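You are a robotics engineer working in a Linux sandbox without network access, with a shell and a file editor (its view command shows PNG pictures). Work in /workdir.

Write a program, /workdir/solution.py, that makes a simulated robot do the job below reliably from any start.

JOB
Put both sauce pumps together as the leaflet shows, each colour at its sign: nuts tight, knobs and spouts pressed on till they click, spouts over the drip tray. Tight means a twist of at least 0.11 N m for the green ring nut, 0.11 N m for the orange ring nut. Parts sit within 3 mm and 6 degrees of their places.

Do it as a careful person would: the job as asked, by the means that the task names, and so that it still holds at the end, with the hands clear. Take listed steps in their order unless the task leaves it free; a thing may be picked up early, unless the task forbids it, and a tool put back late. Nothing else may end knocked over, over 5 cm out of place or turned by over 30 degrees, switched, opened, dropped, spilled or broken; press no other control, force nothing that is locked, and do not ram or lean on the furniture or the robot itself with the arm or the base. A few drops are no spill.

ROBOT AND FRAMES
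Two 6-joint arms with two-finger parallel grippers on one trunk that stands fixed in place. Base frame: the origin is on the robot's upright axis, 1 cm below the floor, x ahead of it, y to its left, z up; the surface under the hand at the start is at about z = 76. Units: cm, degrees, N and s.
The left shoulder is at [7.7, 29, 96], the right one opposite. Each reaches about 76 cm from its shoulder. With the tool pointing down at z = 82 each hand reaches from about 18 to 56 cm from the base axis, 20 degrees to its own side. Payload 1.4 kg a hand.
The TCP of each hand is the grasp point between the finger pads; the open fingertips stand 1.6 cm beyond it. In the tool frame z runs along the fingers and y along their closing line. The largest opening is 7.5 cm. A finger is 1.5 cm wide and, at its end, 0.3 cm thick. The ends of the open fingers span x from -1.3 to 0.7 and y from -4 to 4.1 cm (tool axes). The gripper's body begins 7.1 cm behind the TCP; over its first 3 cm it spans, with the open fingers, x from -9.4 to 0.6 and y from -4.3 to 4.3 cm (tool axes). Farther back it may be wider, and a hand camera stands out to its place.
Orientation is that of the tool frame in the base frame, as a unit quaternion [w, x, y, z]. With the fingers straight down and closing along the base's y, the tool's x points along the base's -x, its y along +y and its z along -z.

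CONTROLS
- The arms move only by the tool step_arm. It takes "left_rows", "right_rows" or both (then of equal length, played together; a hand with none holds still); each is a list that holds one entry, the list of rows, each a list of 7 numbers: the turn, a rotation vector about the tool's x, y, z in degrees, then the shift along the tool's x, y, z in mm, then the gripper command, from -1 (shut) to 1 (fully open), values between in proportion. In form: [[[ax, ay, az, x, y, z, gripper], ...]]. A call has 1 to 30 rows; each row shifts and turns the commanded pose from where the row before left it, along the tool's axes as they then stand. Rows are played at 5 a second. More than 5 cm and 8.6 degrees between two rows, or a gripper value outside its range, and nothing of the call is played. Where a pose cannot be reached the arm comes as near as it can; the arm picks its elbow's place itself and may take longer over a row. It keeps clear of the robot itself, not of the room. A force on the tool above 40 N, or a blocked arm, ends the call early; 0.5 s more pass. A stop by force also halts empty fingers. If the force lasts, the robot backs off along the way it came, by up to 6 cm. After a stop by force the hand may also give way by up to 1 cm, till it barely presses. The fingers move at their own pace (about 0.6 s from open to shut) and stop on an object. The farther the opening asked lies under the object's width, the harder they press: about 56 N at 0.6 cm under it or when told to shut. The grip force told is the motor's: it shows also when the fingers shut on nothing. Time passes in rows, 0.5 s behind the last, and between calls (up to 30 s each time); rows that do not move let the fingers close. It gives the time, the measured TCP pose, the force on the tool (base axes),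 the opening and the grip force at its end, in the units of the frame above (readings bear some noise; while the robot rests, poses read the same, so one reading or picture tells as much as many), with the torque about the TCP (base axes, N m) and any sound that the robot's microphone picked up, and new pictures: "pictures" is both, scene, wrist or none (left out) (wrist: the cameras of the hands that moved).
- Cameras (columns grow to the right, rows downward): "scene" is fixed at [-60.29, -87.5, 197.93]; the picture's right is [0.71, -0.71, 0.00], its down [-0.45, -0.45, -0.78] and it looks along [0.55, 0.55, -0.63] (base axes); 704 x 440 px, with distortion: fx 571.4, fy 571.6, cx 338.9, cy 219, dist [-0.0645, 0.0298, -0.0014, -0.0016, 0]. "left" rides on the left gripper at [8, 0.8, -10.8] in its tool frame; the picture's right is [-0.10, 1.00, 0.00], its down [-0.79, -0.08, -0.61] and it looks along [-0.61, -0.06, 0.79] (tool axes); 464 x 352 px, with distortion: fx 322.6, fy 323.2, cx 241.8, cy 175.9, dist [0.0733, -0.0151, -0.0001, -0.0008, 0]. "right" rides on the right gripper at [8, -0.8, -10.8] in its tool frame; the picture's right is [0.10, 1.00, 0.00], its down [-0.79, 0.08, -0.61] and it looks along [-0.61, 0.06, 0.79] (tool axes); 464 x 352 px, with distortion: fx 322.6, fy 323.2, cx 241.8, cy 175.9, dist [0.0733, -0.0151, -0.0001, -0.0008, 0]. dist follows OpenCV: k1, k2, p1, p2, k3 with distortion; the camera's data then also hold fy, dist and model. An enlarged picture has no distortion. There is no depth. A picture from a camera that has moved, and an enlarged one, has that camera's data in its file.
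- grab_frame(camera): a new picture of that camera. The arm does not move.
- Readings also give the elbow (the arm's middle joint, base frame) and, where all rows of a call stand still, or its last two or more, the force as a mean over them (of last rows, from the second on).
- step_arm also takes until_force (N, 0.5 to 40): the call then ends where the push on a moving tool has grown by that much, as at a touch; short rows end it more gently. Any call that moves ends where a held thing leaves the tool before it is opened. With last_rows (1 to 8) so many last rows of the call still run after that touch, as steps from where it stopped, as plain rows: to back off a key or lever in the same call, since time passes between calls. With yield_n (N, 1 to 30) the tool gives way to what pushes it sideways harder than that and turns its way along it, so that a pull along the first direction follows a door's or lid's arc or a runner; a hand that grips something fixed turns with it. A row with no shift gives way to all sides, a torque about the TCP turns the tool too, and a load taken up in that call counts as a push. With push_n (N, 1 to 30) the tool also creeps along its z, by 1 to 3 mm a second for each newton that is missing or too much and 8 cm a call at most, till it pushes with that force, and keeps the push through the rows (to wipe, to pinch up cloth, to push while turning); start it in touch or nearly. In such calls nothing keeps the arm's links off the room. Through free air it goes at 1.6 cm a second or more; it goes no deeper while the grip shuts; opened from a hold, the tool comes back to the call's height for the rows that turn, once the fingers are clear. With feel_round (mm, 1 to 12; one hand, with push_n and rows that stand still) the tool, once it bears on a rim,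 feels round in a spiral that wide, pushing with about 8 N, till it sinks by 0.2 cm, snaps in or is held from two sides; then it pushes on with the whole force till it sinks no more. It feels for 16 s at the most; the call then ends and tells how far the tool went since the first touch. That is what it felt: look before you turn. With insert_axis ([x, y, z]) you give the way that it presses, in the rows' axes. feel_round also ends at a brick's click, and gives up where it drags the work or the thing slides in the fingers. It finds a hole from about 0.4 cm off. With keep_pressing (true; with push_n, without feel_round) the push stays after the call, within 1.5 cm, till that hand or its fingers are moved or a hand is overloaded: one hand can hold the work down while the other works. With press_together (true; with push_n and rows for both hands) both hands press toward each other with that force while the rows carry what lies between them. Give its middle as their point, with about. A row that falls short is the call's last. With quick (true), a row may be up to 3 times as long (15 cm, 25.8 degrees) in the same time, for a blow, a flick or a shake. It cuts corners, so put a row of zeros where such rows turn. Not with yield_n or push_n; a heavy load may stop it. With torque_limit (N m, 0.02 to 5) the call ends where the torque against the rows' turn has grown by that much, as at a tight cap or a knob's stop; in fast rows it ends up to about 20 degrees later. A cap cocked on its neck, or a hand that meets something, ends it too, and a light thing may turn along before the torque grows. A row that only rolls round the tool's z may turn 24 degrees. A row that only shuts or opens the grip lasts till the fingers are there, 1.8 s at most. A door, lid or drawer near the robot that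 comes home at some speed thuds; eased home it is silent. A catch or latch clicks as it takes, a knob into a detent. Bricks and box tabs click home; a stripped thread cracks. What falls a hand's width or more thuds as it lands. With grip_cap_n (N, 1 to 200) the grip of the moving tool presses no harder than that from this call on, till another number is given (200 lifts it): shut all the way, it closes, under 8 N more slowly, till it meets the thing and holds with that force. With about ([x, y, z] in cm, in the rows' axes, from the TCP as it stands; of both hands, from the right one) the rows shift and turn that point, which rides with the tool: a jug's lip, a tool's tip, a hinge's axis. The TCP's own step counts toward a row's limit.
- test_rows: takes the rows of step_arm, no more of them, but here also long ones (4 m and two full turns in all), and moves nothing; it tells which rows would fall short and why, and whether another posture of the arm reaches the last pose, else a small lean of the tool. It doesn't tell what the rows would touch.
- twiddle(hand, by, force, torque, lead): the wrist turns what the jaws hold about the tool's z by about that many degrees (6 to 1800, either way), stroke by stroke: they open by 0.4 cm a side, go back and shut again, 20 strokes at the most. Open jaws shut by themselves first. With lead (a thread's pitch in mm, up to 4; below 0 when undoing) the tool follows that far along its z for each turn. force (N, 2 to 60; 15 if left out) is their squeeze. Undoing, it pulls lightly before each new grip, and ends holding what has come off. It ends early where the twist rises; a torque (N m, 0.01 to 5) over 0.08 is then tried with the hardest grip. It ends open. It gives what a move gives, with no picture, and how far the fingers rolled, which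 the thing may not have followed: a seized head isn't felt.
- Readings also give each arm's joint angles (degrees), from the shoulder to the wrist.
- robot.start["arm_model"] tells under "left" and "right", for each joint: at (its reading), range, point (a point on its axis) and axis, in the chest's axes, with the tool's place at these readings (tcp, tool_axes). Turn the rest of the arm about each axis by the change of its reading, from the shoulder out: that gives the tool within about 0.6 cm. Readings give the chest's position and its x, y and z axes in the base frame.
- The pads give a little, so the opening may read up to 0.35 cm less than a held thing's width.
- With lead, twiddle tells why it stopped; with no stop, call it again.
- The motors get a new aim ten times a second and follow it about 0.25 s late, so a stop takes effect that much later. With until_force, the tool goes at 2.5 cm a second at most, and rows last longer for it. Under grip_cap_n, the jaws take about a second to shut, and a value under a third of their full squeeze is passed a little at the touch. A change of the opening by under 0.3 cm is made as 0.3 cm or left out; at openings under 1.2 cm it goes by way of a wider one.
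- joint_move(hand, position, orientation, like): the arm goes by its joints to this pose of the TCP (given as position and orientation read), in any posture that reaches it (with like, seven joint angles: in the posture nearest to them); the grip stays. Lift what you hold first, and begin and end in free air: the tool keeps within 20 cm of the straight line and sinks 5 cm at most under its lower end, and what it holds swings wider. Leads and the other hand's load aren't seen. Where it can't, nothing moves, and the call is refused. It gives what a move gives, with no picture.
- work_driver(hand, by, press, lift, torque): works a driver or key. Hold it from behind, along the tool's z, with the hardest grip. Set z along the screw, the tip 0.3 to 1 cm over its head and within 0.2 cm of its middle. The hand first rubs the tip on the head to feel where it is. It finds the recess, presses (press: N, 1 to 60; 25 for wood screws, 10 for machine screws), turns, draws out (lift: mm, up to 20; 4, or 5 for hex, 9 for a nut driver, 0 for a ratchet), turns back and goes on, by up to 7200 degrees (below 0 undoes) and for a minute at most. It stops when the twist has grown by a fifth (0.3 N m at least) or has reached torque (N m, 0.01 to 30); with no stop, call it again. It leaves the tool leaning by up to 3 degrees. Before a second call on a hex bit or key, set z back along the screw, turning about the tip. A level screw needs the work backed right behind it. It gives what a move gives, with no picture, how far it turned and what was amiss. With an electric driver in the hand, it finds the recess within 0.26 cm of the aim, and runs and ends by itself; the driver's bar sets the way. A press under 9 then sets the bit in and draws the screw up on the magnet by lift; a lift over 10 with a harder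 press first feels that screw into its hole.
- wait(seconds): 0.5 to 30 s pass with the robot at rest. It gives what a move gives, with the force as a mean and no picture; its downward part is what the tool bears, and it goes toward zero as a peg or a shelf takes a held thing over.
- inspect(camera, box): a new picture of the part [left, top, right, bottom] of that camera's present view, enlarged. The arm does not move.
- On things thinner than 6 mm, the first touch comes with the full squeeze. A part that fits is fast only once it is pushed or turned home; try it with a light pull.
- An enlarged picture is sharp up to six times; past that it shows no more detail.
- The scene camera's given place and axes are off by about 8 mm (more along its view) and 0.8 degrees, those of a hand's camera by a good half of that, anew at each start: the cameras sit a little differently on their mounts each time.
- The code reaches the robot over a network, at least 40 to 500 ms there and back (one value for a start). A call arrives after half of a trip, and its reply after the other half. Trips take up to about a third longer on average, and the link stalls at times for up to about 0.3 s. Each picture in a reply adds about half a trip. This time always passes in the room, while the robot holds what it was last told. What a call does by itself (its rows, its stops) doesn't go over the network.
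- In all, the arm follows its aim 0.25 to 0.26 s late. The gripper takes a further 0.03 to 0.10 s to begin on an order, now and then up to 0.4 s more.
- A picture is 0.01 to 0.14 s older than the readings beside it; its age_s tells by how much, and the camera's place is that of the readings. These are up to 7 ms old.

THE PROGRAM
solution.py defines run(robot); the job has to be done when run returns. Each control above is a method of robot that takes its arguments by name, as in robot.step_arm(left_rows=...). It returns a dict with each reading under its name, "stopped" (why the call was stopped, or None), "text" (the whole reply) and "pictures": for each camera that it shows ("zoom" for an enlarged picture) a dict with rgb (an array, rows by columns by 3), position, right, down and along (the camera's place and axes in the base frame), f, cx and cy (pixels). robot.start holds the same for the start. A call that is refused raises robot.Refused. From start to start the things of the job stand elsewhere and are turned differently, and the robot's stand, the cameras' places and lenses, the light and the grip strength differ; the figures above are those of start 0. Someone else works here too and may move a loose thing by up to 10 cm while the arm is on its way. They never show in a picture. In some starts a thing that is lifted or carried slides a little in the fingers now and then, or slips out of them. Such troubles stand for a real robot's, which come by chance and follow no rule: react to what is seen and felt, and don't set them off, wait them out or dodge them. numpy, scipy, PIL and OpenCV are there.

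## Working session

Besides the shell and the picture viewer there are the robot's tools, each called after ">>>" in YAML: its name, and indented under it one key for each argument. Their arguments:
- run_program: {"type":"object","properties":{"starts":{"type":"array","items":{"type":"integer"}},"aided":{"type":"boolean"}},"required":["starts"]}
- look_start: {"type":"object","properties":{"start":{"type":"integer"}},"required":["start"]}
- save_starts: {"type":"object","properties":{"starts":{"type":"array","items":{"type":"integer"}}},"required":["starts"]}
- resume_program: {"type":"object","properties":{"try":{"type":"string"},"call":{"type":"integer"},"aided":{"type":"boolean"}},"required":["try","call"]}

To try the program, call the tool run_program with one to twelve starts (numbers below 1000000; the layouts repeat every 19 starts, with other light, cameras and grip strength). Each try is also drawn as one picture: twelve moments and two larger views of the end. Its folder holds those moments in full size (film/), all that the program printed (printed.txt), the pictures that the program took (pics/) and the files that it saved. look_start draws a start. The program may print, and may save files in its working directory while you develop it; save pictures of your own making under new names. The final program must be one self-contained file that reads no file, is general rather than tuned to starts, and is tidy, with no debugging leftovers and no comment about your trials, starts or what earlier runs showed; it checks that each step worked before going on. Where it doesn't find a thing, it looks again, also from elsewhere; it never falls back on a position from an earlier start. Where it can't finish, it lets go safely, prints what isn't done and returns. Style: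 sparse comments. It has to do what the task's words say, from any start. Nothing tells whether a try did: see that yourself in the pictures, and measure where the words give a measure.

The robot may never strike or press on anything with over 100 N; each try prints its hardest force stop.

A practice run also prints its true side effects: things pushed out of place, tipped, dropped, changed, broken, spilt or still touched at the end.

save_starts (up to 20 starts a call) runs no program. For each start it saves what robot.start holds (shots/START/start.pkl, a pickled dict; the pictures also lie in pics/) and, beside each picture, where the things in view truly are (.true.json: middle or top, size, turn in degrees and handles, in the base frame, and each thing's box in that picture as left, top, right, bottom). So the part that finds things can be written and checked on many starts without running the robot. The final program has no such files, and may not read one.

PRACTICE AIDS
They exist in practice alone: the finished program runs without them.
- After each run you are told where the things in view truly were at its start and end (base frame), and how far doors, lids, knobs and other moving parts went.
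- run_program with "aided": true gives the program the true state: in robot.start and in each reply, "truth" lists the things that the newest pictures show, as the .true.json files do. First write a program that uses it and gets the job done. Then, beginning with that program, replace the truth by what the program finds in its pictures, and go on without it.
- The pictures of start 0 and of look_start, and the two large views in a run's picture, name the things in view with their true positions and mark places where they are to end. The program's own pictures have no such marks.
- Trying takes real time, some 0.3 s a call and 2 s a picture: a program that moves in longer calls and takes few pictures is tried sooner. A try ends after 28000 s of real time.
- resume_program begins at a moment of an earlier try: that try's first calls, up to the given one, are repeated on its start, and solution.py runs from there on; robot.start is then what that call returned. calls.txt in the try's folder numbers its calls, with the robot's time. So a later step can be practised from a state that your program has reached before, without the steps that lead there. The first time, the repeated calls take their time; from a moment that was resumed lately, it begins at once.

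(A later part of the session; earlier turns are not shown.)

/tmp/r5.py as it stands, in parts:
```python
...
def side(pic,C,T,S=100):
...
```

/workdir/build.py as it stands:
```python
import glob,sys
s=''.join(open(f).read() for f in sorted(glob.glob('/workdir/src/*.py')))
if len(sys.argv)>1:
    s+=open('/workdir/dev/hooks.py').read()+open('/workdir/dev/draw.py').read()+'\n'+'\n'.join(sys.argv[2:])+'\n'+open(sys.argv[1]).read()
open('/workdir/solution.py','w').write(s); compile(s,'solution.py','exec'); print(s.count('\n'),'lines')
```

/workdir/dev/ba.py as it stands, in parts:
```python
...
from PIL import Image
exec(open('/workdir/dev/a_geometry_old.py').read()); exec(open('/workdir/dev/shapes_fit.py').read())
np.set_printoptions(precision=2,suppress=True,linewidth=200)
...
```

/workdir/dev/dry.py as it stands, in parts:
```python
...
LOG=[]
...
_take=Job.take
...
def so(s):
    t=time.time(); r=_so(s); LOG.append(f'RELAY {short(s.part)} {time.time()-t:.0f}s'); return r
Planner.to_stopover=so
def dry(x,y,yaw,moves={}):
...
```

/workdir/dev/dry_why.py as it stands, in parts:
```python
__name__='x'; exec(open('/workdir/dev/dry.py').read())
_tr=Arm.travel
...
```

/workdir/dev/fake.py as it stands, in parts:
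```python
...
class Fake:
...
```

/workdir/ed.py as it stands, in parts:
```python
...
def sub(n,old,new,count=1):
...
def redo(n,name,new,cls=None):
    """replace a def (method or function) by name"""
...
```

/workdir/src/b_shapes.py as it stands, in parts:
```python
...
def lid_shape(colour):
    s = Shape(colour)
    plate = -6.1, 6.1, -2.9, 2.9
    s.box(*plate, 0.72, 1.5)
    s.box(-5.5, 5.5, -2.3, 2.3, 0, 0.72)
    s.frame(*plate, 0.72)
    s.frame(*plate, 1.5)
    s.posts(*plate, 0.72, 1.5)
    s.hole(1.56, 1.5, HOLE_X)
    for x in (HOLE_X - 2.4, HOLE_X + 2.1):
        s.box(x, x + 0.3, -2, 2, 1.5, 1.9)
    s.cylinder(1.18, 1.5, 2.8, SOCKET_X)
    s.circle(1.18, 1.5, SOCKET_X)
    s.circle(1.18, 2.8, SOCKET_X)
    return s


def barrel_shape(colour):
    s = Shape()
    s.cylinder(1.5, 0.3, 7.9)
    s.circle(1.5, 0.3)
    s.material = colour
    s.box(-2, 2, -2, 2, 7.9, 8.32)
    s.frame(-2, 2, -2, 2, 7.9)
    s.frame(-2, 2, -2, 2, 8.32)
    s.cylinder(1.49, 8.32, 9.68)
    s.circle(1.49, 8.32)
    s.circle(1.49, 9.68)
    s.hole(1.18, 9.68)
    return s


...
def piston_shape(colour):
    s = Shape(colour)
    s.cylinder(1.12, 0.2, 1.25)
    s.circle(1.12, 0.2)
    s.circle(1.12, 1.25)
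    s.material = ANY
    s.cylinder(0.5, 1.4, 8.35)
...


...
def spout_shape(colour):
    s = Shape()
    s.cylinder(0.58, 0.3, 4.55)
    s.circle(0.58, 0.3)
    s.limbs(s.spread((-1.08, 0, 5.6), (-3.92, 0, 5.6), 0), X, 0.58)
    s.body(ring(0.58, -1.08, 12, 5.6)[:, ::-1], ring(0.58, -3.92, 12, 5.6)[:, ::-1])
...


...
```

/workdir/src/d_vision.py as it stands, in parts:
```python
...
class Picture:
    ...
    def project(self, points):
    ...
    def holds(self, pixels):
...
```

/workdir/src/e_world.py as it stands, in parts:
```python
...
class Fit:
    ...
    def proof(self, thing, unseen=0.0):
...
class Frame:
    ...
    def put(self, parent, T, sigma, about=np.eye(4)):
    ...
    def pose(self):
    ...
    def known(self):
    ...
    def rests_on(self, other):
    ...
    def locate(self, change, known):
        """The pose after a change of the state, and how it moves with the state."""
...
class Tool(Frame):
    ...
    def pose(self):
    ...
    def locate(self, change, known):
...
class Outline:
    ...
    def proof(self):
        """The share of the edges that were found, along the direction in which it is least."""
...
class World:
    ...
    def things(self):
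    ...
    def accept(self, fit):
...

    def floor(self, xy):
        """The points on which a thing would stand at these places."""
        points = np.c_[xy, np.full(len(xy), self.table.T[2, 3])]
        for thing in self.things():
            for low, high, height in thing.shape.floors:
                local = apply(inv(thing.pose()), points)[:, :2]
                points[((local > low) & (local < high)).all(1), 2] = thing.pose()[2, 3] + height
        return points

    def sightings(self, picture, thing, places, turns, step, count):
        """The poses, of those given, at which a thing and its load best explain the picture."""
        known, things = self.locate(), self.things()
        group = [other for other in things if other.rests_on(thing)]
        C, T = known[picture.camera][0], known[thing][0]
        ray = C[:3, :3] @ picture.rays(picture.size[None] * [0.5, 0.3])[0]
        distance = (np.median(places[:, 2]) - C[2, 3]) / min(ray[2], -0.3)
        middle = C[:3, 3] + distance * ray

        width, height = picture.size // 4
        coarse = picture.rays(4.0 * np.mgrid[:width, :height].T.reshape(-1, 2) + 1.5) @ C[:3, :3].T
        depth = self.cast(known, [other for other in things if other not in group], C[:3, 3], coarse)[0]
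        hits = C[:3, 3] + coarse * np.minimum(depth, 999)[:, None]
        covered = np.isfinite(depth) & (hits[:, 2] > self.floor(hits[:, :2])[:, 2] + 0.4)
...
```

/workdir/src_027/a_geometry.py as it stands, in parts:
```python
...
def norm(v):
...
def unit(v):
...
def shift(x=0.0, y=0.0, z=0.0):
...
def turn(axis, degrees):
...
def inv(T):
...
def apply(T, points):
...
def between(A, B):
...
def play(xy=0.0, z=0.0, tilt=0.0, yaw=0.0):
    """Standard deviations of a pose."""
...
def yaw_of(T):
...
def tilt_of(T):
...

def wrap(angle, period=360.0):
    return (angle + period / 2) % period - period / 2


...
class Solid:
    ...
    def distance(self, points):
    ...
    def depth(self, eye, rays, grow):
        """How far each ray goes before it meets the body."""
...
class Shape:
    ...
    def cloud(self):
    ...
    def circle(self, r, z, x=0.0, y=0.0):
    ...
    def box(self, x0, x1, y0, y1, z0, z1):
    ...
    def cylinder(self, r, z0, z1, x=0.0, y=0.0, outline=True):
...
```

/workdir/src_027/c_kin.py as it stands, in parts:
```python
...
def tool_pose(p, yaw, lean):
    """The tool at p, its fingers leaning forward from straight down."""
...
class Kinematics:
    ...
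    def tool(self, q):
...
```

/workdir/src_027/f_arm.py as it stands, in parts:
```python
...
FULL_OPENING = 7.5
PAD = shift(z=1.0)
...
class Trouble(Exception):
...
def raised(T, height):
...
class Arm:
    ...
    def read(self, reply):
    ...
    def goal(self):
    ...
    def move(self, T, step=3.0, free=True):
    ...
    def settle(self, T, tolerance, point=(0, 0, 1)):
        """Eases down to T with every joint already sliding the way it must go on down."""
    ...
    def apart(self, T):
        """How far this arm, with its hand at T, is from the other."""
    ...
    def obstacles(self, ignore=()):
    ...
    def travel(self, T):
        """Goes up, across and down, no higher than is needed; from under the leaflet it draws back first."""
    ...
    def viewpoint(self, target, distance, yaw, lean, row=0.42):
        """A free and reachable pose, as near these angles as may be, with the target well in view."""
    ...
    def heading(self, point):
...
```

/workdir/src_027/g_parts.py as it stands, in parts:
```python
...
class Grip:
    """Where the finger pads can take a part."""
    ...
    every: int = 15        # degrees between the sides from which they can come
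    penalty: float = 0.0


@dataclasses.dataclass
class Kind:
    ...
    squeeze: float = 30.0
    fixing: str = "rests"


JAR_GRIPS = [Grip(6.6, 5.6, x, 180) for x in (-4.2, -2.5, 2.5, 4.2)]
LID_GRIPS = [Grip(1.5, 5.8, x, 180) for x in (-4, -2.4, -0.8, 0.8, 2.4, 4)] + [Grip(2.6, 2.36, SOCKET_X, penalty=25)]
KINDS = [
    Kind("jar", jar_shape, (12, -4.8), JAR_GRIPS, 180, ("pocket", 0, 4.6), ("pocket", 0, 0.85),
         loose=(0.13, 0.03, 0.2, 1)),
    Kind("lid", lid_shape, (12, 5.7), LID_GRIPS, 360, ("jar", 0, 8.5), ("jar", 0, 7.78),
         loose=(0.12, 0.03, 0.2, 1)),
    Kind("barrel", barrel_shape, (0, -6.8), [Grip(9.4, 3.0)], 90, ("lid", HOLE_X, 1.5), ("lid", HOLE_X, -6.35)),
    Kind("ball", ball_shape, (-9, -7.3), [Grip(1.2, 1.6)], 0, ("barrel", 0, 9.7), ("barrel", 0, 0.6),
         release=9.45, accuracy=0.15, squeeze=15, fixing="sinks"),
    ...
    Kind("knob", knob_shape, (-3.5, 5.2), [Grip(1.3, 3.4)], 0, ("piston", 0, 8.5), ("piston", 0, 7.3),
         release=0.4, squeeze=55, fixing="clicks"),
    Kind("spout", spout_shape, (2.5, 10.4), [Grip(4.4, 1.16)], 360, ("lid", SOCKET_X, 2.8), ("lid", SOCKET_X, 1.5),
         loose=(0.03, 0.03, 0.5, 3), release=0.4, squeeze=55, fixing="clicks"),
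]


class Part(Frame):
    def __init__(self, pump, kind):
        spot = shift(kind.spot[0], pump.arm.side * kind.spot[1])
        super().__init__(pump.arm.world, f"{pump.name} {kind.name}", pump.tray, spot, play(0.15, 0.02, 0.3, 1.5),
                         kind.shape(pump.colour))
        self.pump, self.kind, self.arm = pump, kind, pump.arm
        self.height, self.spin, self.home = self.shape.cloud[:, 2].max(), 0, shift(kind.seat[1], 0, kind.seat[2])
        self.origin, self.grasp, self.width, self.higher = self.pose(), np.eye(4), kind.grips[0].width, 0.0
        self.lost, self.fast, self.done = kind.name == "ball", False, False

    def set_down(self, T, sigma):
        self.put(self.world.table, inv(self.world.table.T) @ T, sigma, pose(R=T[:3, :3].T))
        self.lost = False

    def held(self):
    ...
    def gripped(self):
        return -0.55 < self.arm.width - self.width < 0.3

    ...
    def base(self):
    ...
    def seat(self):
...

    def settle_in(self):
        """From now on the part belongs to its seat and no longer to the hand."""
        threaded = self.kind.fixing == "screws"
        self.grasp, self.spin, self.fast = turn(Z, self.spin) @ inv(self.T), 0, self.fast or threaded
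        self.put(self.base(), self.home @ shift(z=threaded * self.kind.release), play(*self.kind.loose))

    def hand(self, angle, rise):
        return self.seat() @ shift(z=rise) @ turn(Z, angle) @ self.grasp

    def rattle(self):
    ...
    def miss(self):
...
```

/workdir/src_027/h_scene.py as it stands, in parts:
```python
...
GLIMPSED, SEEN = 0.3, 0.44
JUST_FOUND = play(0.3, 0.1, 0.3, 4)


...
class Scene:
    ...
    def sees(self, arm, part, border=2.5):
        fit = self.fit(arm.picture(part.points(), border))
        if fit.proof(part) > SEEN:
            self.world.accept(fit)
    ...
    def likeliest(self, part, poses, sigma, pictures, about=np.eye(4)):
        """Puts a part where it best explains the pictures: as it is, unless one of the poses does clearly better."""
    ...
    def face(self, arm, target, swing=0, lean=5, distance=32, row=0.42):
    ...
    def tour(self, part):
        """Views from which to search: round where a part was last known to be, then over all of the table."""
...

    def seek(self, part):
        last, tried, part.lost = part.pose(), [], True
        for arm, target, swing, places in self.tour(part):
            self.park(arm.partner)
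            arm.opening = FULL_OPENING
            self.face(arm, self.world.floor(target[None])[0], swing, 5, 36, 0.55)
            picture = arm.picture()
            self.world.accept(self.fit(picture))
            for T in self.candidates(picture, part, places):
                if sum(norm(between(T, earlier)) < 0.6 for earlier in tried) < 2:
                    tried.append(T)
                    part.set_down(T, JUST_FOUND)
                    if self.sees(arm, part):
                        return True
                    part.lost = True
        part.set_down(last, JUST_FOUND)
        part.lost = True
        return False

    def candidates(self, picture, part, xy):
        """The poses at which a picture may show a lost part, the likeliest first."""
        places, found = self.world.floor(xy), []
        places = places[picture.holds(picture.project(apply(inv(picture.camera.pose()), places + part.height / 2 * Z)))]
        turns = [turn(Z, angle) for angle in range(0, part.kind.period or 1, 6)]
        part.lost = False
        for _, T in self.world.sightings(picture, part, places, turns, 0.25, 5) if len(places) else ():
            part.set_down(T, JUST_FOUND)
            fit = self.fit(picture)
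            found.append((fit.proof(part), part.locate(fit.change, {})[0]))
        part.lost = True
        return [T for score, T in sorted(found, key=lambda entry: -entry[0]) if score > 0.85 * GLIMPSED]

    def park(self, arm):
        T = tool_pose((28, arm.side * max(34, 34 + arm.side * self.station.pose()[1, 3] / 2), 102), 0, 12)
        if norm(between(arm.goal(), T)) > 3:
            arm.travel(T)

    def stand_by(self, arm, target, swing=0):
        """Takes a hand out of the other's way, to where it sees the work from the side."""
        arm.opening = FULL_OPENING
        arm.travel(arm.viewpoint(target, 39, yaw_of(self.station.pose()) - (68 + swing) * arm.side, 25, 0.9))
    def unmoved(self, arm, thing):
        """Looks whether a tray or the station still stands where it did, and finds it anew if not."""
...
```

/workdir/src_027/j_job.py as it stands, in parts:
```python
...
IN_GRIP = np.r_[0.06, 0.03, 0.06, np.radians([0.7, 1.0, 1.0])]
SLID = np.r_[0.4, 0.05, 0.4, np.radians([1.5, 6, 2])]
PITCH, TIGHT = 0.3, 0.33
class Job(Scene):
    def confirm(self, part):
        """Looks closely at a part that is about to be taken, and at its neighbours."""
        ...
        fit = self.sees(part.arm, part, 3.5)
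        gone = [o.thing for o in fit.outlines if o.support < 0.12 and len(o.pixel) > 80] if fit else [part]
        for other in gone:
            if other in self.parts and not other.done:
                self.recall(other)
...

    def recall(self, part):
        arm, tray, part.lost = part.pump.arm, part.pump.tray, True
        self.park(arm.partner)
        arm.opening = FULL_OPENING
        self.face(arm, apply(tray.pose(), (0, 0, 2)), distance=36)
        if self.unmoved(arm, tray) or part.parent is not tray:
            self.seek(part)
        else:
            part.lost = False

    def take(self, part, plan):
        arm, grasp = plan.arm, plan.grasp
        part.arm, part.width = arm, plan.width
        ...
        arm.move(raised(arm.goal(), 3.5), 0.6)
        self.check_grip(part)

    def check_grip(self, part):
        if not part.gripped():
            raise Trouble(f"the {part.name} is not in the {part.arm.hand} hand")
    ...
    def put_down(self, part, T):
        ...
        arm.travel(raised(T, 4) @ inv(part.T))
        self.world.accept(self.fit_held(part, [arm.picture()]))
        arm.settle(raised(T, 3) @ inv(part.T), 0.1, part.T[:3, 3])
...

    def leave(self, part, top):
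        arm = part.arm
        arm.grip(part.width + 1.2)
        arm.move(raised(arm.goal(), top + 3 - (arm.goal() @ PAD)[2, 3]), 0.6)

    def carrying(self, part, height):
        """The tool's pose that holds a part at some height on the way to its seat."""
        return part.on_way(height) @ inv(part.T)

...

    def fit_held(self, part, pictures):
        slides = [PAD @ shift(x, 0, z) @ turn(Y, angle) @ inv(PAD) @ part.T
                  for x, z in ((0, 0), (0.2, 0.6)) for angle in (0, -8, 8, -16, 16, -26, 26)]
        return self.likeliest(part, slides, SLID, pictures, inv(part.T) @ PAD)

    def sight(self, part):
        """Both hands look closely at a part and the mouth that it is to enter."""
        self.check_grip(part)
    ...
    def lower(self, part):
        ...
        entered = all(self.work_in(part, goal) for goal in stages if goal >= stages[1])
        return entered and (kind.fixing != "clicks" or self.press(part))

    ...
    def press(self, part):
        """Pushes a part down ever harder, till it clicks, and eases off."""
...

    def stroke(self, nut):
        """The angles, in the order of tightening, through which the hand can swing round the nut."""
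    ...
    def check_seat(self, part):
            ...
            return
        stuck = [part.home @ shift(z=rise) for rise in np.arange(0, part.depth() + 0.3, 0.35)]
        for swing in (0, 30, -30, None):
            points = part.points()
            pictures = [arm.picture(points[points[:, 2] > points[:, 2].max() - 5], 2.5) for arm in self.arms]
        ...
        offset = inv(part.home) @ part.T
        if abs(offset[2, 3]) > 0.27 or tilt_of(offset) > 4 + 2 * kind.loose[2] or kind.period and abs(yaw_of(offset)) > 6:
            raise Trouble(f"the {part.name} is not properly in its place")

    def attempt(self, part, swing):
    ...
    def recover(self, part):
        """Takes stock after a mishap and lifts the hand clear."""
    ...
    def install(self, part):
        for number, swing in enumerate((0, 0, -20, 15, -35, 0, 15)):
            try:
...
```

View /tmp/m.png

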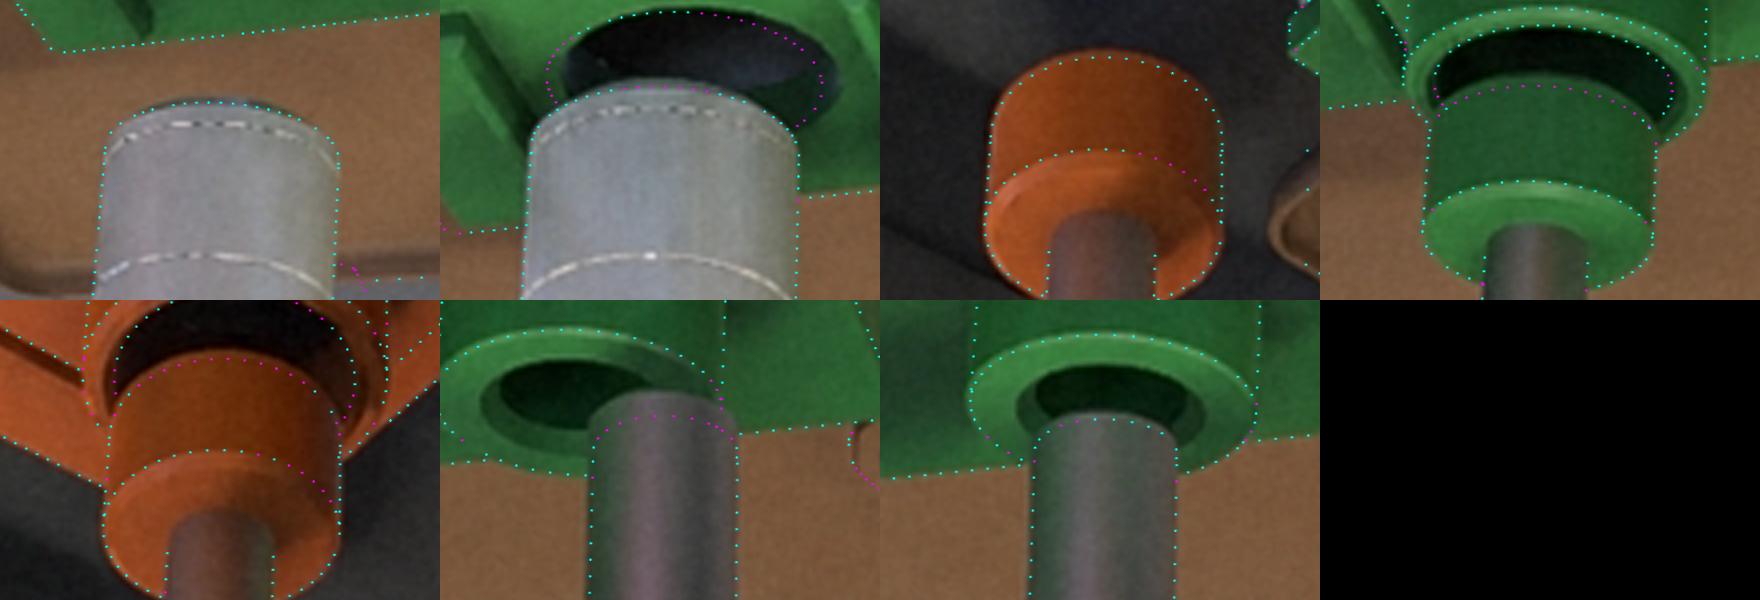

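```bash
cd /workdir && cat > e.py <<'EOF'
from ed import *
# shapes
sub('b_shapes','''    s.cylinder(1.5, 0.3, 7.9)
    s.circle(1.5, 0.3)
''','''    s.cylinder(1.5, 0.22, 7.9)
    s.circle(1.5, 0.22)
''')
sub('b_shapes','''    s.cylinder(1.12, 0.2, 1.25)
    s.circle(1.12, 0.2)
''','''    s.cylinder(1.12, 0.1, 1.25)
    s.circle(1.12, 0.1)
''')
sub('b_shapes','''    s.cylinder(0.58, 0.3, 4.55)
    s.circle(0.58, 0.3)
''','''    s.cylinder(0.58, 0.15, 4.55)
    s.circle(0.58, 0.15)
''')
sub('b_shapes','    s.box(*plate, 0.72, 1.5)','    s.floor(*plate, 0.72, 1.5)')
redo('e_world','floor','''
    def floor(self, xy):
        """The points on which a thing would stand at these places."""
        points = np.c_[xy, np.full(len(xy), self.table.T[2, 3])]
        for thing in self.things():
            for low, high, height in thing.shape.floors:
                local = apply(inv(thing.pose()), points)[:, :2]
                points[:, 2] = np.maximum(points[:, 2], ((local > low) & (local < high)).all(1) * (thing.pose()[2, 3] + height))
        return points

    def gap(self, points, things):
        """How near the points come to any of the things; below zero, how deep into one."""
        centre, least = points.mean(0), 3.0
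        reach = norm(points - centre).max() + least
        for thing in things:
            to_thing = inv(thing.pose())
            local, middle = apply(to_thing, points), apply(to_thing, centre)
            for solid in thing.shape.solids:
                if norm(middle - solid.centre) < solid.radius + reach:
                    least = min(least, solid.distance(local).min())
        return least
''','World')

# parts
sub('g_parts','''    penalty: float = 0.0
''','''    penalty: float = 0.0
    leans: range = range(-30, 66, 5)
    setbacks: tuple = (0,)
''')
sub('g_parts','''    fixing: str = "rests"

''','''    fixing: str = "rests"


def side_grips(width, top, middle):
    forward, backward, setbacks = range(45, 96, 5), range(-120, -59, 15), (0, 0.25, 0.5)
    return [Grip(z, width, 0, 15, penalty, leans, setbacks)
            for z, penalty, leans in ((top, 0, forward), (middle, 20, forward[1::2]), (middle, 0, backward))]

''')
sub('g_parts','''KINDS = [''','''BALL_GRIPS = [Grip(1.25, 1.6), Grip(1.42, 1.6, penalty=15), Grip(1.7, 1.5, penalty=60)]
KINDS = [''')
sub('g_parts','[Grip(1.2, 1.6)]','BALL_GRIPS')
sub('g_parts','''fixing="clicks"),
]
''','''fixing="clicks"),
]

# how a part may lie or lean after a fall, and where it can be taken as it lies
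FALLEN = {
    "barrel": ([turn(Y, 86.2), turn(Y, 17), turn(Y, 17) @ turn(Z, 45), turn(Y, 60)], side_grips(3.0, 9.3, 4.0)),
    "spring": ([turn(Y, 90)], side_grips(2.2, 3.1, 2.0)),
    "piston": ([turn(Y, 95), turn(Y, 18), turn(Y, 42), turn(Y, 68)], side_grips(1.0, 6.4, 4.5)),
    "collar": ([turn(Y, 90)], side_grips(2.2, 1.1, 0.8)),
    "spout": ([turn(X, 90), turn(X, -90)], side_grips(1.16, 2.9, 3.4)),
}
''')
sub('g_parts','''        self.origin, self.grasp, self.width, self.higher = self.pose(), np.eye(4), kind.grips[0].width, 0.0
        self.lost, self.fast, self.done = kind.name == "ball", False, False

    def set_down(self, T, sigma):
        self.put(self.world.table, inv(self.world.table.T) @ T, sigma, pose(R=T[:3, :3].T))
        self.lost = False
''','''        self.origin, self.grasp, self.width, self.spare, self.higher = self.pose(), np.eye(4), kind.grips[0].width, 1.6, 0.0
        self.lost, self.faint, self.fast, self.done = kind.name == "ball", False, False, False
        falls, self.side_grips = FALLEN.get(kind.name, ((), ()))
        self.falls = [self.resting(R) for R in falls]

    def resting(self, R):
        points = apply(R, self.shape.cloud)
        return shift(*-(points.min(0) + points.max(0))[:2] / 2, -points[:, 2].min()) @ R

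    def set_down(self, T, sigma):
        self.put(self.world.table, inv(self.world.table.T) @ T, sigma, pose(self.shape.cloud.mean(0), T[:3, :3].T))
        self.lost = False
''')
sub('g_parts','self.width < 0.3','self.width < 0.17')
redo('g_parts','settle_in','''
    def settle_in(self):
        """From now on the part belongs to its seat and no longer to the hand."""
        kind = self.kind
        rise = kind.release if kind.fixing in ("screws", "clicks") and not self.fast else 0
        askew = wrap(self.spin, kind.period) if kind.period else 0
        self.grasp, self.spin, self.fast = turn(Z, self.spin) @ inv(self.T), 0, self.fast or kind.fixing == "screws"
        self.put(self.base(), self.home @ shift(z=rise) @ turn(Z, askew), play(*kind.loose))
''')
sub('a_geometry','''def wrap(''','''def lies(T):
    return tilt_of(T) > 50


def wrap(''')

# scene
sub('h_scene','''JUST_FOUND = play(0.3, 0.1, 0.3, 4)
''','''JUST_FOUND, TUMBLED = play(0.3, 0.1, 0.3, 5), play(0.3, 0.3, 7, 5)
''')
sub('h_scene','''        if fit.proof(part) > SEEN:''','''        if fit.proof(part) > (SEEN / 2 if part.faint else SEEN):''')
redo('h_scene','seek','''
    def seek(self, part):
        last, tried, part.faint = part.pose(), [], False
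        for arm, target, swing, places in self.tour(part):
            with contextlib.suppress(Trouble):
                part.lost = True
                self.park(arm.partner)
                arm.opening = FULL_OPENING
                self.face(arm, self.world.floor(target[None])[0], swing, 5, 36, 0.55)
                picture = arm.picture()
                self.world.accept(self.fit(picture))
                for T in self.candidates(picture, part, places, last):
                    if sum(norm(between(T, earlier)) < 0.6 for earlier in tried) < 2:
                        tried.append(T)
                        self.suppose(part, T)
                        if self.sees(arm, part):
                            self.see_again(arm, part)
                            part.faint = norm(between(last, part.pose())) < 0.5
                            return True
        self.suppose(part, last)
        part.lost = True
        return False

    def suppose(self, part, T):
        part.set_down(T, TUMBLED if tilt_of(T) > 8 else JUST_FOUND)

    def see_again(self, arm, part):
        """Makes sure of a find from another side."""
        middle = part.points().mean(0)
        first = unit(arm.camera.pose()[:3, 3] - middle)
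        for swing, lean in ((-30, 20), (35, 20), (0, 0)):
            T = arm.viewpoint(middle, 27, arm.heading(middle) + arm.side * swing, lean, 0.6)
            if norm(unit((T @ arm.camera.T)[:3, 3] - middle) - first) > 0.2 or not swing:
                arm.travel(T)
                self.world.accept(self.world.fit([arm.picture()], [part]))
                if self.sees(arm, part):
                    if lies(part.pose()):
                        part.T = raised(part.T, max(0, (self.world.floor(part.points()[:, :2]) - part.points())[:, 2].max()))
                    return
        raise Trouble(f"that was not the {part.name}")
''')
redo('h_scene','candidates','''
    def candidates(self, picture, part, xy, last):
        """The poses at which a picture may show a lost part: standing, then fallen, the likeliest first."""
        places = self.world.floor(xy)
        places = places[picture.holds(picture.project(apply(inv(picture.camera.pose()), places + part.height / 3 * Z)))]
        others = [thing for thing in [self.station, *self.parts] if thing.known()]
        for posture in [np.eye(4), *part.falls] if len(places) else ():
            standing, part.lost, found = tilt_of(posture) < 1, False, []
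            turns = [turn(Z, angle) @ posture for angle in range(0, (part.kind.period or 1) if standing else 360, 6)]
            poses = [T for _, T in self.world.sightings(picture, part, places, turns, 0.25, 5 if standing else 3)]
            for T in poses + [last, part.seat()] * int(standing):
                self.suppose(part, T)
                if T is poses[0] or True:
                    fit = self.fit(picture)
                    if self.world.gap(part.points(), others) > -0.45 or part.miss() < 0.3:
                        found.append((fit.proof(part), part.locate(fit.change, {})[0]))
            yield from (T for score, T in sorted(found, key=lambda entry: -entry[0]) if score > 0.85 * GLIMPSED)
''')
sub('h_scene','''                if T is poses[0] or True:
                    fit = self.fit(picture)
                    if self.world.gap(part.points(), others) > -0.45 or part.miss() < 0.3:
                        found.append((fit.proof(part), part.locate(fit.change, {})[0]))
''','''                if self.world.gap(part.points(), others) > -0.45 or norm(between(T, part.seat())) < 0.1:
                    fit = self.fit(picture)
                    found.append((fit.proof(part), part.locate(fit.change, {})[0]))
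''')
EOF
python3 e.py
cat > src/i_plan.py <<'EOF'


# ---------------------------------------------------------------- choosing a grasp

Plan = collections.namedtuple("Plan", "cost arm grasp width goal spare", defaults=[None])
FINGER_END = ((0.7, 0.8), (0.65, 1.6), (0, 1.6), (-0.75, 1.6), (-1.5, 0.8))


def remembered(method):
    """Keeps a planner's results for each arm and pose."""
    def lookup(self, arm, T, *more):
        key = method, arm, (T.round(2) + 0.0).tobytes(), more
        if key not in self.results:
            self.results[key] = method(self, arm, T, *more)
        return self.results[key]
    return lookup


class Planner:
    """Finds a grasp with which a part can be both taken and put where it is to go."""

    def __init__(self, scene, part):
        self.scene, self.part, self.results = scene, part, {}
        moving = [thing for thing in scene.world.things() if thing is part or any(thing.rests_on(arm.tool) for arm in scene.arms)]
        self.things, self.cloud = [thing for thing in scene.world.things() if thing not in moving], part.arm.obstacles(moving)

    def grasps(self, start):
        for grip in self.part.side_grips if lies(start) else self.part.kind.grips:
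            for yaw, lean, back in itertools.product(range(0, 360, grip.every), grip.leans, grip.setbacks):
                grasp = tool_pose((grip.x, 0, grip.z), yaw, lean) @ shift(z=-back - self.part.higher) @ inv(PAD)
                _, slant, upward = (start @ grasp)[2, :3]
                if upward < -0.4 and abs(slant) < 0.6:
                    cost = abs(lean - (grip.leans[0] + grip.leans[-2]) / 2) - min(lean, 0) + 60 * abs(slant) + 30 * back
                    yield cost + grip.penalty + 7 * abs(grip.x) + 2 * grip.x * np.cos(np.radians(yaw)), grasp, grip.width

    @remembered
    def effort(self, arm, T, lift, twist):
        """How awkward it is for the hand to be at T, to rise from there and to twist either way."""
        swing = abs(wrap(yaw_of(T @ turn(Z, 90)) - 90 - arm.heading(T[:3, 3])))
        if swing > 110 or arm.margin(T) < 1:
            return np.inf
        pad = pose((T @ PAD)[:3, 3])
        margin = min(map(arm.margin, [raised(T, lift)] + [pad @ turn(Z, a) @ inv(pad) @ T for a in {-twist, 0, twist}]))
        return swing / 5 + 2 * max(0, 15 - margin) if margin > 1 else np.inf

    @remembered
    def room(self, arm, T, width, spare):
        """The least gap to anything else while the hand comes down to T and shuts."""
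        openings = np.linspace(width + 0.25, width + spare + 0.6, 5)
        swept = [(x, side * opening / 2, z) for x, z in FINGER_END for opening in openings for side in (1, -1)]
        gap = self.scene.world.gap(apply(T, swept), self.things)
        for up, wider in ((0, spare), (3.5, 2 * spare)):
            gap = min(gap, arm.room(raised(T, up), self.cloud, min(width + wider, FULL_OPENING))) if gap > 0 else gap
        return gap

    def carry(self, start, goals, lift, twist=0):
        plans = []
        for (cost, grasp, width), arm in itertools.product(self.grasps(start), self.scene.arms):
            cost += self.effort(arm, start @ grasp, 8, 0) + 45 * (arm is not self.part.pump.arm)
            if cost < np.inf:
                plans += [Plan(cost + self.effort(arm, goal @ grasp, lift, twist), arm, grasp, width, goal) for goal in goals]
        plans = sorted((plan for plan in plans if plan.cost < np.inf), key=lambda plan: plan.cost)
        for (gap, spare), plan in itertools.product(((0.2, 1.6), (0.15, 1.0), (0, 1.0)), plans):
            if all(self.room(plan.arm, T @ plan.grasp, plan.width, spare) > gap for T in (start, plan.goal)):
                return plan._replace(spare=spare)
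        return None

    def to_seat(self, start):
        """A spout that lies is first just stood in its socket, whichever way it then points."""
        part, kind = self.part, self.part.kind
        spins = range(-90, 91, 15) if kind.period == 360 and lies(start) else range(0, 360, kind.period or 15)
        goals = [part.seat() @ shift(z=kind.release) @ turn(Z, spin) for spin in spins]
        return self.carry(start, goals, part.depth() + 2 - kind.release, 24 * (kind.fixing == "screws"))

    def vacant(self, place, posture):
        around, own = apply(inv(place), self.cloud), apply(posture, self.part.shape.cloud)[:, :2]
        around = around[around[:, 2] > 0.25, :2]
        return not ((around > own.min(0) - 0.6) & (around < own.max(0) + 0.6)).all(1).any()

    def to_stopover(self):
        """A way to a free place from which the part can be taken on to its seat."""
        part, start, period = self.part, self.part.pose(), self.part.kind.period
        posture, yaws, spins = np.eye(4), (0, 30, -30, 90, -90) if period > 90 else (0,), range(0, 360, period or 15)
        if lies(start):
            posture, yaws, spins = max(part.falls, key=lambda T: T[2, :3] @ start[2, :3]), (90, -90, 0, 50, -50, 120, -120), (0,)
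        places = [self.scene.station.pose() @ shift(-13.9, y) for y in (0, -4, 4)]
        for y, x, pump in itertools.product(range(-8, 11, 3), (-4, -8, 0, 4, 8, 12), self.scene.pumps):
            places.append(pump.tray.pose() @ shift(x, pump.arm.side * y))
        for place, yaw in itertools.product(places, yaws) if self.carry(start, [start], 5) else ():
            if self.vacant(place @ turn(Z, yaw), posture):
                rest = place @ turn(Z, yaw) @ posture
                plan = self.carry(start, [rest @ turn(Z, spin) for spin in spins], 5)
                if plan and self.to_seat(rest):
                    return plan
        raise Trouble(f"no way to take the {part.name}")
EOF
```

```text
(no output)
```

```bash
cd /workdir && cat > e.py <<'EOF'
from ed import *
sub('h_scene','''                            part.faint = norm(between(last, part.pose())) < 0.5
''','')
sub('h_scene','''found.append((fit.proof(part), part.locate''','''found.append((fit.proof(part) + GLIMPSED * (T is last), part.locate''')
sub('j_job','''if o.support < 0.12 and len(o.pixel) > 80] if fit else [part]
        for other in gone:
            if other in self.parts and not other.done:''','''if o.support < 0.12 and len(o.pixel) > 80] if fit else [part]
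        for other in gone:
            if other is part or other in self.parts and not (other.done or other.faint):''')
redo('j_job','recall','''
    def recall(self, part):
        """Finds a part anew; if it has not moved, it is merely hard to see from close by."""
        arm, tray, before, part.lost = part.pump.arm, part.pump.tray, part.pose(), True
        self.park(arm.partner)
        arm.opening = FULL_OPENING
        self.face(arm, apply(tray.pose(), (0, 0, 2)), distance=36)
        if self.unmoved(arm, tray) or part.parent is not tray:
            part.faint = self.seek(part) and norm(between(before, part.pose())) < 0.6
        else:
            part.lost = False
''')
redo('j_job','take','''
    def seize(self, part, plan):
        arm, grasp = plan.arm, plan.grasp
        part.arm, part.width, part.spare = arm, plan.width, plan.spare
        hover = part.points()[:, 2].max() - (part.pose() @ grasp @ PAD)[2, 3] + 1.8
        self.park(arm.partner)
        arm.opening = min(part.width + 2 * part.spare, FULL_OPENING)
        arm.travel(raised(part.pose() @ grasp, hover + 1.5))
        self.confirm(part)
        arm.opening = min(part.width + part.spare, FULL_OPENING)
        arm.settle(raised(part.pose() @ grasp, hover), part.spare / 8)
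        self.confirm(part)
        if arm.reach(part.pose() @ grasp, 0.25) > 0.6:
            raise Trouble(f"the {arm.hand} hand met something at the {part.name}")
        arm.grip(0, part.kind.squeeze)
        part.faint = False
        if not part.gripped():
            part.higher += 0.12 if arm.width > part.width else -0.12
            raise Trouble(f"the {arm.hand} hand missed the {part.name}")
        part.origin, held = part.pose(), inv(arm.tool.pose()) @ part.pose()
        held = shift(y=-(held @ grasp @ PAD)[1, 3]) @ held
        part.put(arm.tool, held, IN_GRIP * (1 + 2 * lies(part.origin)), inv(held) @ PAD)

    def take(self, part, plan):
        height = max(3.5, part.depth() + 1 - part.rise()) if part.miss() < 1.5 else 3.5
        self.seize(part, plan)
        part.arm.move(raised(part.arm.goal(), height), 0.6)
        self.check_grip(part)
''')
redo('j_job','leave','''
    def leave(self, part, top):
        arm = part.arm
        arm.grip(part.width + 0.75 * part.spare)
        if tilt_of(arm.goal()) < 112:
            arm.move(arm.goal() @ shift(z=-2.5), 0.5)
        arm.move(raised(arm.goal(), top + 3 - (arm.goal() @ PAD)[2, 3]), 0.6)
''')
redo('j_job','fit_held','''
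    def fit_held(self, part, pictures):
        """Allows for the part having sunk, swung or spun between the fingers."""
        slides = [PAD @ turn(Y, angle) @ inv(PAD) @ part.T @ shift(z=-sunk) for sunk in (0, 0.6) for angle in (0, -8, 8, -16, 16, -26, 26)]
        spins = [part.T @ turn(Z, angle) for angle in (-12, 12, -28, 28) if part.kind.period]
        return self.likeliest(part, slides + spins + [part.T @ shift(z=-1.2)], SLID, pictures, inv(part.T) @ PAD)
''')
sub('j_job','np.radians([1.5, 6, 2])','np.radians([2, 6, 3.5])')
sub('j_job','''        return entered and (kind.fixing != "clicks" or self.press(part))''','''        return entered and (kind.fixing != "clicks" or lies(part.origin) or self.press(part))''')
sub('j_job','''    def stroke(self''','''    def straighten(self, part):
        """Turns a part that has clicked in askew."""
        plan = Planner(self, part).carry(part.pose(), [part.seat()], 5)
        if not plan:
            raise Trouble(f"no way to turn the {part.name}")
        self.seize(part, plan)
        part.arm.move(self.carrying(part, 0), 0.3, free=False)

    def stroke(self''')
sub('j_job','''        if abs(offset[2, 3]) > 0.27 or tilt_of(offset) > 4 + 2 * kind.loose[2] or kind.period and abs(yaw_of(offset)) > 6:
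''','''        askew = tilt_of(offset) > 4 + 2 * kind.loose[2] or kind.period and abs(yaw_of(offset)) > 4.5
        if abs(offset[2, 3]) > 0.27 or askew or kind.fixing == "clicks" and not part.fast:
''')
sub('j_job','''        stuck = [part.home @ shift(z=rise) for rise in np.arange(0, part.depth() + 0.3, 0.35)]
''','''        stuck = [part.home @ shift(z=rise) for rise in np.arange(0, part.depth() + 0.3, 0.35)]
        stuck += [part.T @ turn(Z, angle) for angle in (0, -12, 12, -28, 28) if kind.period]
''')
sub('j_job','''            self.check_grip(part)
        if part.held():''','''            self.check_grip(part)
        elif part.kind.period and abs(yaw_of(part.T)) > 3:
            self.straighten(part)
        if part.held():''')
sub('j_job','(0, 0, -20, 15, -35, 0, 15)','(0, 0, -20, 15, -35, 0, 15, -20, 0)')
EOF
python3 e.py; python3 build.py; time python3 dev/dry.py 44,3,0 55,-6,-8 35,17,5
```

```text
1938 lines
(44, 3, 0)
(55, -6, -8)
(35, 17, 5)
real	0m46.903s
user	0m46.847s
sys	0m0.102s
```

```bash
cd /workdir && cat > dev/dry_fall.py <<'EOF'
__name__='x'
exec(open('/workdir/dev/dry.py').read())
def take(s,part,plan):
    LOG.append(f'{plan.arm.hand[0]}:L{180-tilt_of(plan.grasp):.0f}/w{180-tilt_of(part.pose()@plan.grasp):.0f}/c{plan.cost:.0f}/s{plan.spare}'); _take(s,part,plan)
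Job.take=take
def setup(seed,name):
    global CUR
    rg=np.random.default_rng(seed); x,y,yaw=rg.uniform([35,-6,-8],[55,17,8]); sc=CUR=Job(Fake(0)); LOG.clear()
    sc.station.parent.T=shift(x,y,0)@turn(Z,yaw); sc.station.lost=False
    for p in sc.pumps: p.tray.lost=False
    for p in sc.parts: p.lost=False
    for a in sc.arms: a.friction=a.friction*0; a.move(tool_pose((27,a.side*32,104),0,12))
    part=sc.pumps[seed%2].parts[name]
    for p in sc.parts[:sc.parts.index(part)]: p.put(p.base(),p.home,play()); p.done=True
    c=part.pose()[:2,3]; part.lost=True
    while True:
        a=rg.uniform(0,360); d=rg.uniform(1,7)
        T=pose(sc.world.floor((c+d*np.array([np.cos(np.radians(a)),np.sin(np.radians(a))])+rg.normal(0,1.5,2))[None])[0])@turn(Z,rg.uniform(0,360))@part.falls[rg.integers(2) if name=='spout' else 0]
        if sc.world.gap(apply(raised(T,0.05),part.shape.cloud),sc.world.things())>0: break
    part.set_down(T,TUMBLED); return sc,part,f'{seed} {part.name} st({x:.0f},{y:.0f}) at {part.points().mean(0)[:2].round()} top {np.degrees(np.arctan2(T[1,2],T[0,2])):.0f}'
def one(seed,name):
    sc,part,txt=setup(seed,name); t=time.time(); ok=False
    for k in range(1+(name=='spout')):
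        try:
            if k: sc.recover(part)
            sc.attempt(part,0); ok=True
        except Trouble as e:
            if 'properly' not in str(e): LOG.append(f'FAIL {e}'); break
    print(txt,*LOG,'OK' if ok else '',f'{time.time()-t:.0f}s',flush=True)
if len(sys.argv)>2:
  for name in sys.argv[1].split(','):
    for seed in eval(sys.argv[2]): one(seed,name)
EOF
export OMP_NUM_THREADS=1 OPENBLAS_NUM_THREADS=1; (timeout 500 python3 dev/dry_fall.py barrel,spring 'range(12)' > /tmp/a.txt 2>&1 &  timeout 500 python3 dev/dry_fall.py piston,spout 'range(12)' > /tmp/b.txt 2>&1; wait); cat /tmp/a.txt /tmp/b.txt
```

```text
0 green barrel st(48,0) at [54. 18.] top -97 RELAY gbarr 2s l:L90/w4/c130/s1.6 r:L80/w16/c127/s1.0 OK 9s
1 orange barrel st(45,16) at [45.  0.] top 100 RELAY obarr 1s r:L90/w15/c93/s1.0 l:L65/w21/c73/s1.6 OK 3s
2 green barrel st(40,1) at [32. 18.] top -90 l:L65/w26/c37/s1.6 OK 1s
3 orange barrel st(37,-1) at [ 42. -18.] top -106 RELAY obarr 0s r:L60/w30/c136/s1.6 l:L75/w11/c87/s1.6 OK 3s
4 green barrel st(54,6) at [45. 24.] top -91 l:L70/w16/c31/s1.6 OK 2s
5 orange barrel st(51,13) at [55. -3.] top 157 RELAY obarr 1s r:L60/w30/c141/s1.6 l:L70/w16/c66/s1.6 OK 6s
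6 green barrel st(46,2) at [48. 18.] top -97 RELAY gbarr 1s l:L90/w15/c86/s1.0 l:L70/w22/c35/s1.6 OK 7s
7 orange barrel st(48,15) at [41. -4.] top 69 r:L90/w4/c70/s1.0 OK 5s
8 green barrel st(42,17) at [47. 35.] top -146 RELAY gbarr 0s l:L75/w11/c115/s1.6 l:L65/w21/c26/s1.6 OK 2s
9 orange barrel st(52,1) at [ 54. -23.] top -106 r:L75/w19/c62/s1.0 OK 2s
10 green barrel st(54,-1) at [55. 14.] top -127 RELAY gbarr 0s l:L60/w30/c135/s1.6 r:L75/w19/c87/s1.6 OK 6s
11 orange barrel st(38,5) at [ 42. -13.] top -121 RELAY obarr 1s r:L75/w19/c125/s1.6 l:L70/w16/c76/s1.6 OK 4s
0 green spring st(48,0) at [43. 23.] top -165 RELAY gspri 1s l:L75/w15/c113/s1.6 r:L90/w0/c80/s1.6 OK 2s
1 orange spring st(45,16) at [35. -5.] top 147 r:L70/w20/c24/s1.6 OK 1s
2 green spring st(40,1) at [25. 18.] top -114 l:L75/w21/c82/s1.6 OK 1s
3 orange spring st(37,-1) at [ 25. -26.] top 58 r:L70/w25/c34/s1.0 OK 1s
4 green spring st(54,6) at [44. 26.] top 63 l:L85/w16/c62/s1.6 OK 1s
5 orange spring st(51,13) at [39. -8.] top 16 r:L90/w15/c64/s1.6 OK 1s
6 green spring st(46,2) at [35. 22.] top 3 l:L90/w30/c84/s1.0 OK 2s
7 orange spring st(48,15) at [37. -4.] top -64 r:L70/w20/c24/s1.6 OK 1s
8 green spring st(42,17) at [35. 40.] top 67 l:L80/w18/c56/s1.6 OK 1s
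9 orange spring st(52,1) at [ 42. -18.] top 2 r:L90/w15/c59/s1.6 OK 1s
10 green spring st(54,-1) at [43. 23.] top -57 l:L75/w21/c47/s1.6 OK 1s
11 orange spring st(38,5) at [ 28. -14.] top 47 r:L75/w15/c11/s1.6 OK 1s
0 green piston st(48,0) at [55. 27.] top -97 l:L75/w20/c53/s1.6 OK 3s
1 orange piston st(45,16) at [43. -4.] top 175 FAIL no way to take the orange piston  1s
2 green piston st(40,1) at [40. 24.] top 20 l:L90/w5/c85/s1.6 OK 1s
3 orange piston st(37,-1) at [ 39. -21.] top -100 r:L90/w30/c167/s1.0 OK 1s
4 green piston st(54,6) at [52. 28.] top 63 l:L90/w5/c65/s1.6 OK 3s
5 orange piston st(51,13) at [ 57. -10.] top 157 l:L60/w38/c198/s1.0 FAIL no clear way for the left hand  3s
6 green piston st(46,2) at [50. 21.] top 75 l:L80/w15/c47/s1.6 OK 1s
7 orange piston st(48,15) at [ 49. -13.] top 92 l:L60/w35/c198/s1.6 FAIL no clear way for the left hand  3s
8 green piston st(42,17) at [44. 40.] top 67 l:L85/w10/c57/s1.6 OK 1s
9 orange piston st(52,1) at [ 50. -19.] top 2 FAIL no way to take the orange piston  0s
10 green piston st(54,-1) at [51. 27.] top -57 l:L95/w0/c69/s1.6 OK 3s
11 orange piston st(38,5) at [ 43. -17.] top -121 RELAY opist 1s r:L75/w20/c136/s1.6 l:L70/w25/c86/s1.6 OK 2s
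0 green spout st(48,0) at [58. 28.] top 102 l:L60/w30/c60/s1.6 l:L25/w25/c28/s1.6 OK 1s
1 orange spout st(45,16) at [ 40. -13.] top 163 l:L60/w30/c199/s1.6 r:L35/w35/c26/s1.6 FAIL no clear way for the left hand  3s
2 green spout st(40,1) at [34. 29.] top 151 l:L60/w30/c143/s1.6 l:L15/w15/c6/s1.6 OK 1s
3 orange spout st(37,-1) at [ 40. -41.] top -19 r:L80/w10/c27/s1.6 r:L15/w15/c18/s1.6 OK 1s
4 green spout st(54,6) at [48. 34.] top 65 l:L80/w10/c41/s1.6 l:L30/w30/c33/s1.6 OK 1s
5 orange spout st(51,13) at [ 52. -20.] top -74 RELAY ospou 4s r:L120/w30/c204/s1.0 r:L75/w15/c48/s1.6 r:L55/w55/c58/s1.6 OK 6s
6 green spout st(46,2) at [44. 32.] top -177 l:L60/w30/c137/s1.6 l:L20/w20/c8/s1.6 OK 1s
7 orange spout st(48,15) at [ 49. -15.] top 103 r:L80/w10/c40/s1.6 r:L40/w40/c34/s1.6 OK 1s
8 green spout st(42,17) at [44. 43.] top 44 l:L80/w10/c46/s1.6 l:L15/w15/c9/s1.6 OK 1s
9 orange spout st(52,1) at [ 57. -30.] top -162 RELAY ospou 4s r:L75/w15/c138/s1.6 r:L70/w20/c33/s1.6 r:L30/w30/c27/s1.6 OK 6s
10 green spout st(54,-1) at [55. 29.] top -179 l:L60/w30/c135/s1.6 l:L35/w35/c23/s1.6 OK 1s
11 orange spout st(38,5) at [ 44. -24.] top 24 r:L85/w5/c37/s1.6 r:L20/w20/c23/s1.6 OK 1s
```

```bash
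cd /workdir && cat > /tmp/t4.py <<'EOF'
import sys; sys.argv=sys.argv[:1]
exec(open('/workdir/dev/dry_fall.py').read())
for seed in (1,9):
    sc,part,txt=setup(seed,'piston'); pl=Planner(sc,part); S=part.pose(); print(txt, apply(inv(part.pump.tray.pose())@S,[[0,0,0],[0,0,8.5]]))
    res=[]
    for (c,g,w),arm in itertools.product(pl.grasps(S),sc.arms):
        if pl.effort(arm,S@g,8,0)<np.inf: res.append((pl.room(arm,S@g,w,1.0),arm,g))
    res.sort(key=lambda r:-r[0]); print(len(res))
    for r,arm,g in res[:3]: print('  ',round(r,2),arm.hand,(g@PAD)[:3,3],why(sc,arm,S@g,2.0,[part]))
import traceback
for seed,name in ((5,'piston'),(7,'piston'),(1,'spout')):
    sc,part,txt=setup(seed,name); print(txt)
    for k in range(2):
        try: sc.attempt(part,0)
        except Trouble as e:
            print([f.name for f in traceback.extract_tb(sys.exc_info()[2])],[ (a.goal()[:3,3],np.degrees(a.tool.q).round()) for a in sc.arms],sc.arms[0].apart(sc.arms[0].goal()))
            if 'properly' not in str(e): break
EOF
python3 /tmp/t4.py
```

```text
1 orange piston st(45,16) at [43. -4.] top 175 [[ 4.8   2.14  1.22]
 [-3.67  2.09  0.48]]
92
   -0.01 left [-0.43 -0.25  4.5 ] {'right hand': 0.53, 'right finger': 0.53, 'station': 0.53, 'leaflet stand': 0.53, 'green tray': 0.53, 'green jar': 0.53, 'green lid': 0.53, 'green barrel': 0.53, 'green ball': 0.53, 'green spring': 0.53, 'green piston': 0.53, 'green nut': 0.53, 'green collar': 0.53, 'green knob': 0.53, 'green spout': 0.53, 'orange tray': 0.05, 'orange jar': 0.53, 'orange lid': 0.05, 'orange barrel': 0.53, 'orange ball': 0.53, 'orange spring': 0.53, 'orange nut': 0.53, 'orange collar': 0.53, 'orange knob': 0.53, 'orange spout': 0.53}
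   -0.01 left [-0.42 -0.24  4.37] {'right hand': 0.49, 'right finger': 0.49, 'station': 0.49, 'leaflet stand': 0.49, 'green tray': 0.49, 'green jar': 0.49, 'green lid': 0.49, 'green barrel': 0.49, 'green ball': 0.49, 'green spring': 0.49, 'green piston': 0.49, 'green nut': 0.49, 'green collar': 0.49, 'green knob': 0.49, 'green spout': 0.49, 'orange tray': 0.07, 'orange jar': 0.4, 'orange lid': -0.2, 'orange barrel': -0.34, 'orange ball': 0.49, 'orange spring': 0.49, 'orange nut': 0.49, 'orange collar': 0.49, 'orange knob': 0.49, 'orange spout': 0.49}
   -0.12 left [-0.48 -0.13  4.5 ] {'orange tray': -0.01}
9 orange piston st(52,1) at [ 50. -19.] top 2 [[-3.65  2.67  1.22]
 [ 4.82  2.73  0.48]]
5
   -0.08 right [-0.43 -0.25  6.36] {'left hand': 0.42, 'left finger': 0.42, 'station': 0.42, 'leaflet stand': 0.42, 'green tray': 0.42, 'green jar': 0.42, 'green lid': 0.42, 'green barrel': 0.42, 'green ball': 0.42, 'green spring': 0.42, 'green piston': 0.42, 'green nut': 0.42, 'green collar': 0.42, 'green knob': 0.42, 'green spout': 0.42, 'orange tray': -0.04, 'orange jar': 0.42, 'orange lid': 0.42, 'orange barrel': 0.42, 'orange ball': 0.42, 'orange spring': 0.42, 'orange nut': 0.42, 'orange collar': 0.42, 'orange knob': 0.42, 'orange spout': 0.42}
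   -0.22 right [-0.22 -0.12  6.38] {'left hand': 0.2, 'left finger': 0.2, 'station': 0.2, 'leaflet stand': 0.2, 'green tray': 0.2, 'green jar': 0.2, 'green lid': 0.2, 'green barrel': 0.2, 'green ball': 0.2, 'green spring': 0.2, 'green piston': 0.2, 'green nut': 0.2, 'green collar': 0.2, 'green knob': 0.2, 'green spout': 0.2, 'orange tray': -0.08, 'orange jar': 0.2, 'orange lid': 0.2, 'orange barrel': 0.2, 'orange ball': 0.2, 'orange spring': 0.2, 'orange nut': 0.2, 'orange collar': 0.2, 'orange knob': 0.2, 'orange spout': 0.2}
   -0.22 right [-0.22 -0.12  4.5 ] {'left hand': 0.31, 'left finger': 0.31, 'station': 0.31, 'leaflet stand': 0.31, 'green tray': 0.31, 'green jar': 0.31, 'green lid': 0.31, 'green barrel': 0.31, 'green ball': 0.31, 'green spring': 0.31, 'green piston': 0.31, 'green nut': 0.31, 'green collar': 0.31, 'green knob': 0.31, 'green spout': 0.31, 'orange tray': -0.19, 'orange jar': 0.31, 'orange lid': 0.31, 'orange barrel': 0.31, 'orange ball': 0.31, 'orange spring': 0.31, 'orange nut': 0.31, 'orange collar': 0.31, 'orange knob': 0.31, 'orange spout': 0.31}
5 orange piston st(51,13) at [ 57. -10.] top 157
['<module>', 'attempt', 'bring', 'travel'] [(array([54.91, -8.93, 81.51]), array([-36.,  67., -45.,  31.,  -6., -18.])), (array([ 28., -34., 102.]), array([-10., -11.,  15.,  75.,   2., -10.]))] 39.58261883781602
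7 orange piston st(48,15) at [ 49. -13.] top 92
['<module>', 'attempt', 'bring', 'travel'] [(array([ 48.55, -10.  ,  81.55]), array([-39.,  66., -48.,  47., -26.,  44.])), (array([ 28., -34., 102.]), array([-10., -11.,  15.,  75.,   2., -10.]))] 36.844198615932044
1 orange spout st(45,16) at [ 40. -13.] top 163
['<module>', 'attempt', 'check_seat'] [(array([43.41, 10.09, 95.69]), array([-50.,  49., -21.,  85.,  57.,  62.])), (array([ 41.44, -22.28,  87.84]), array([ -6.,  21.,  21.,  44.,  55., -86.]))] 24.946219860564007
['<module>', 'attempt', 'fetch', 'take', 'take', 'seize', 'park', 'travel'] [(array([43.41, 10.09, 95.69]), array([-50.,  49., -21.,  85.,  57.,  62.])), (array([ 41.44, -22.28,  87.84]), array([ -6.,  21.,  21.,  44.,  55., -86.]))] 24.946219860564007
```

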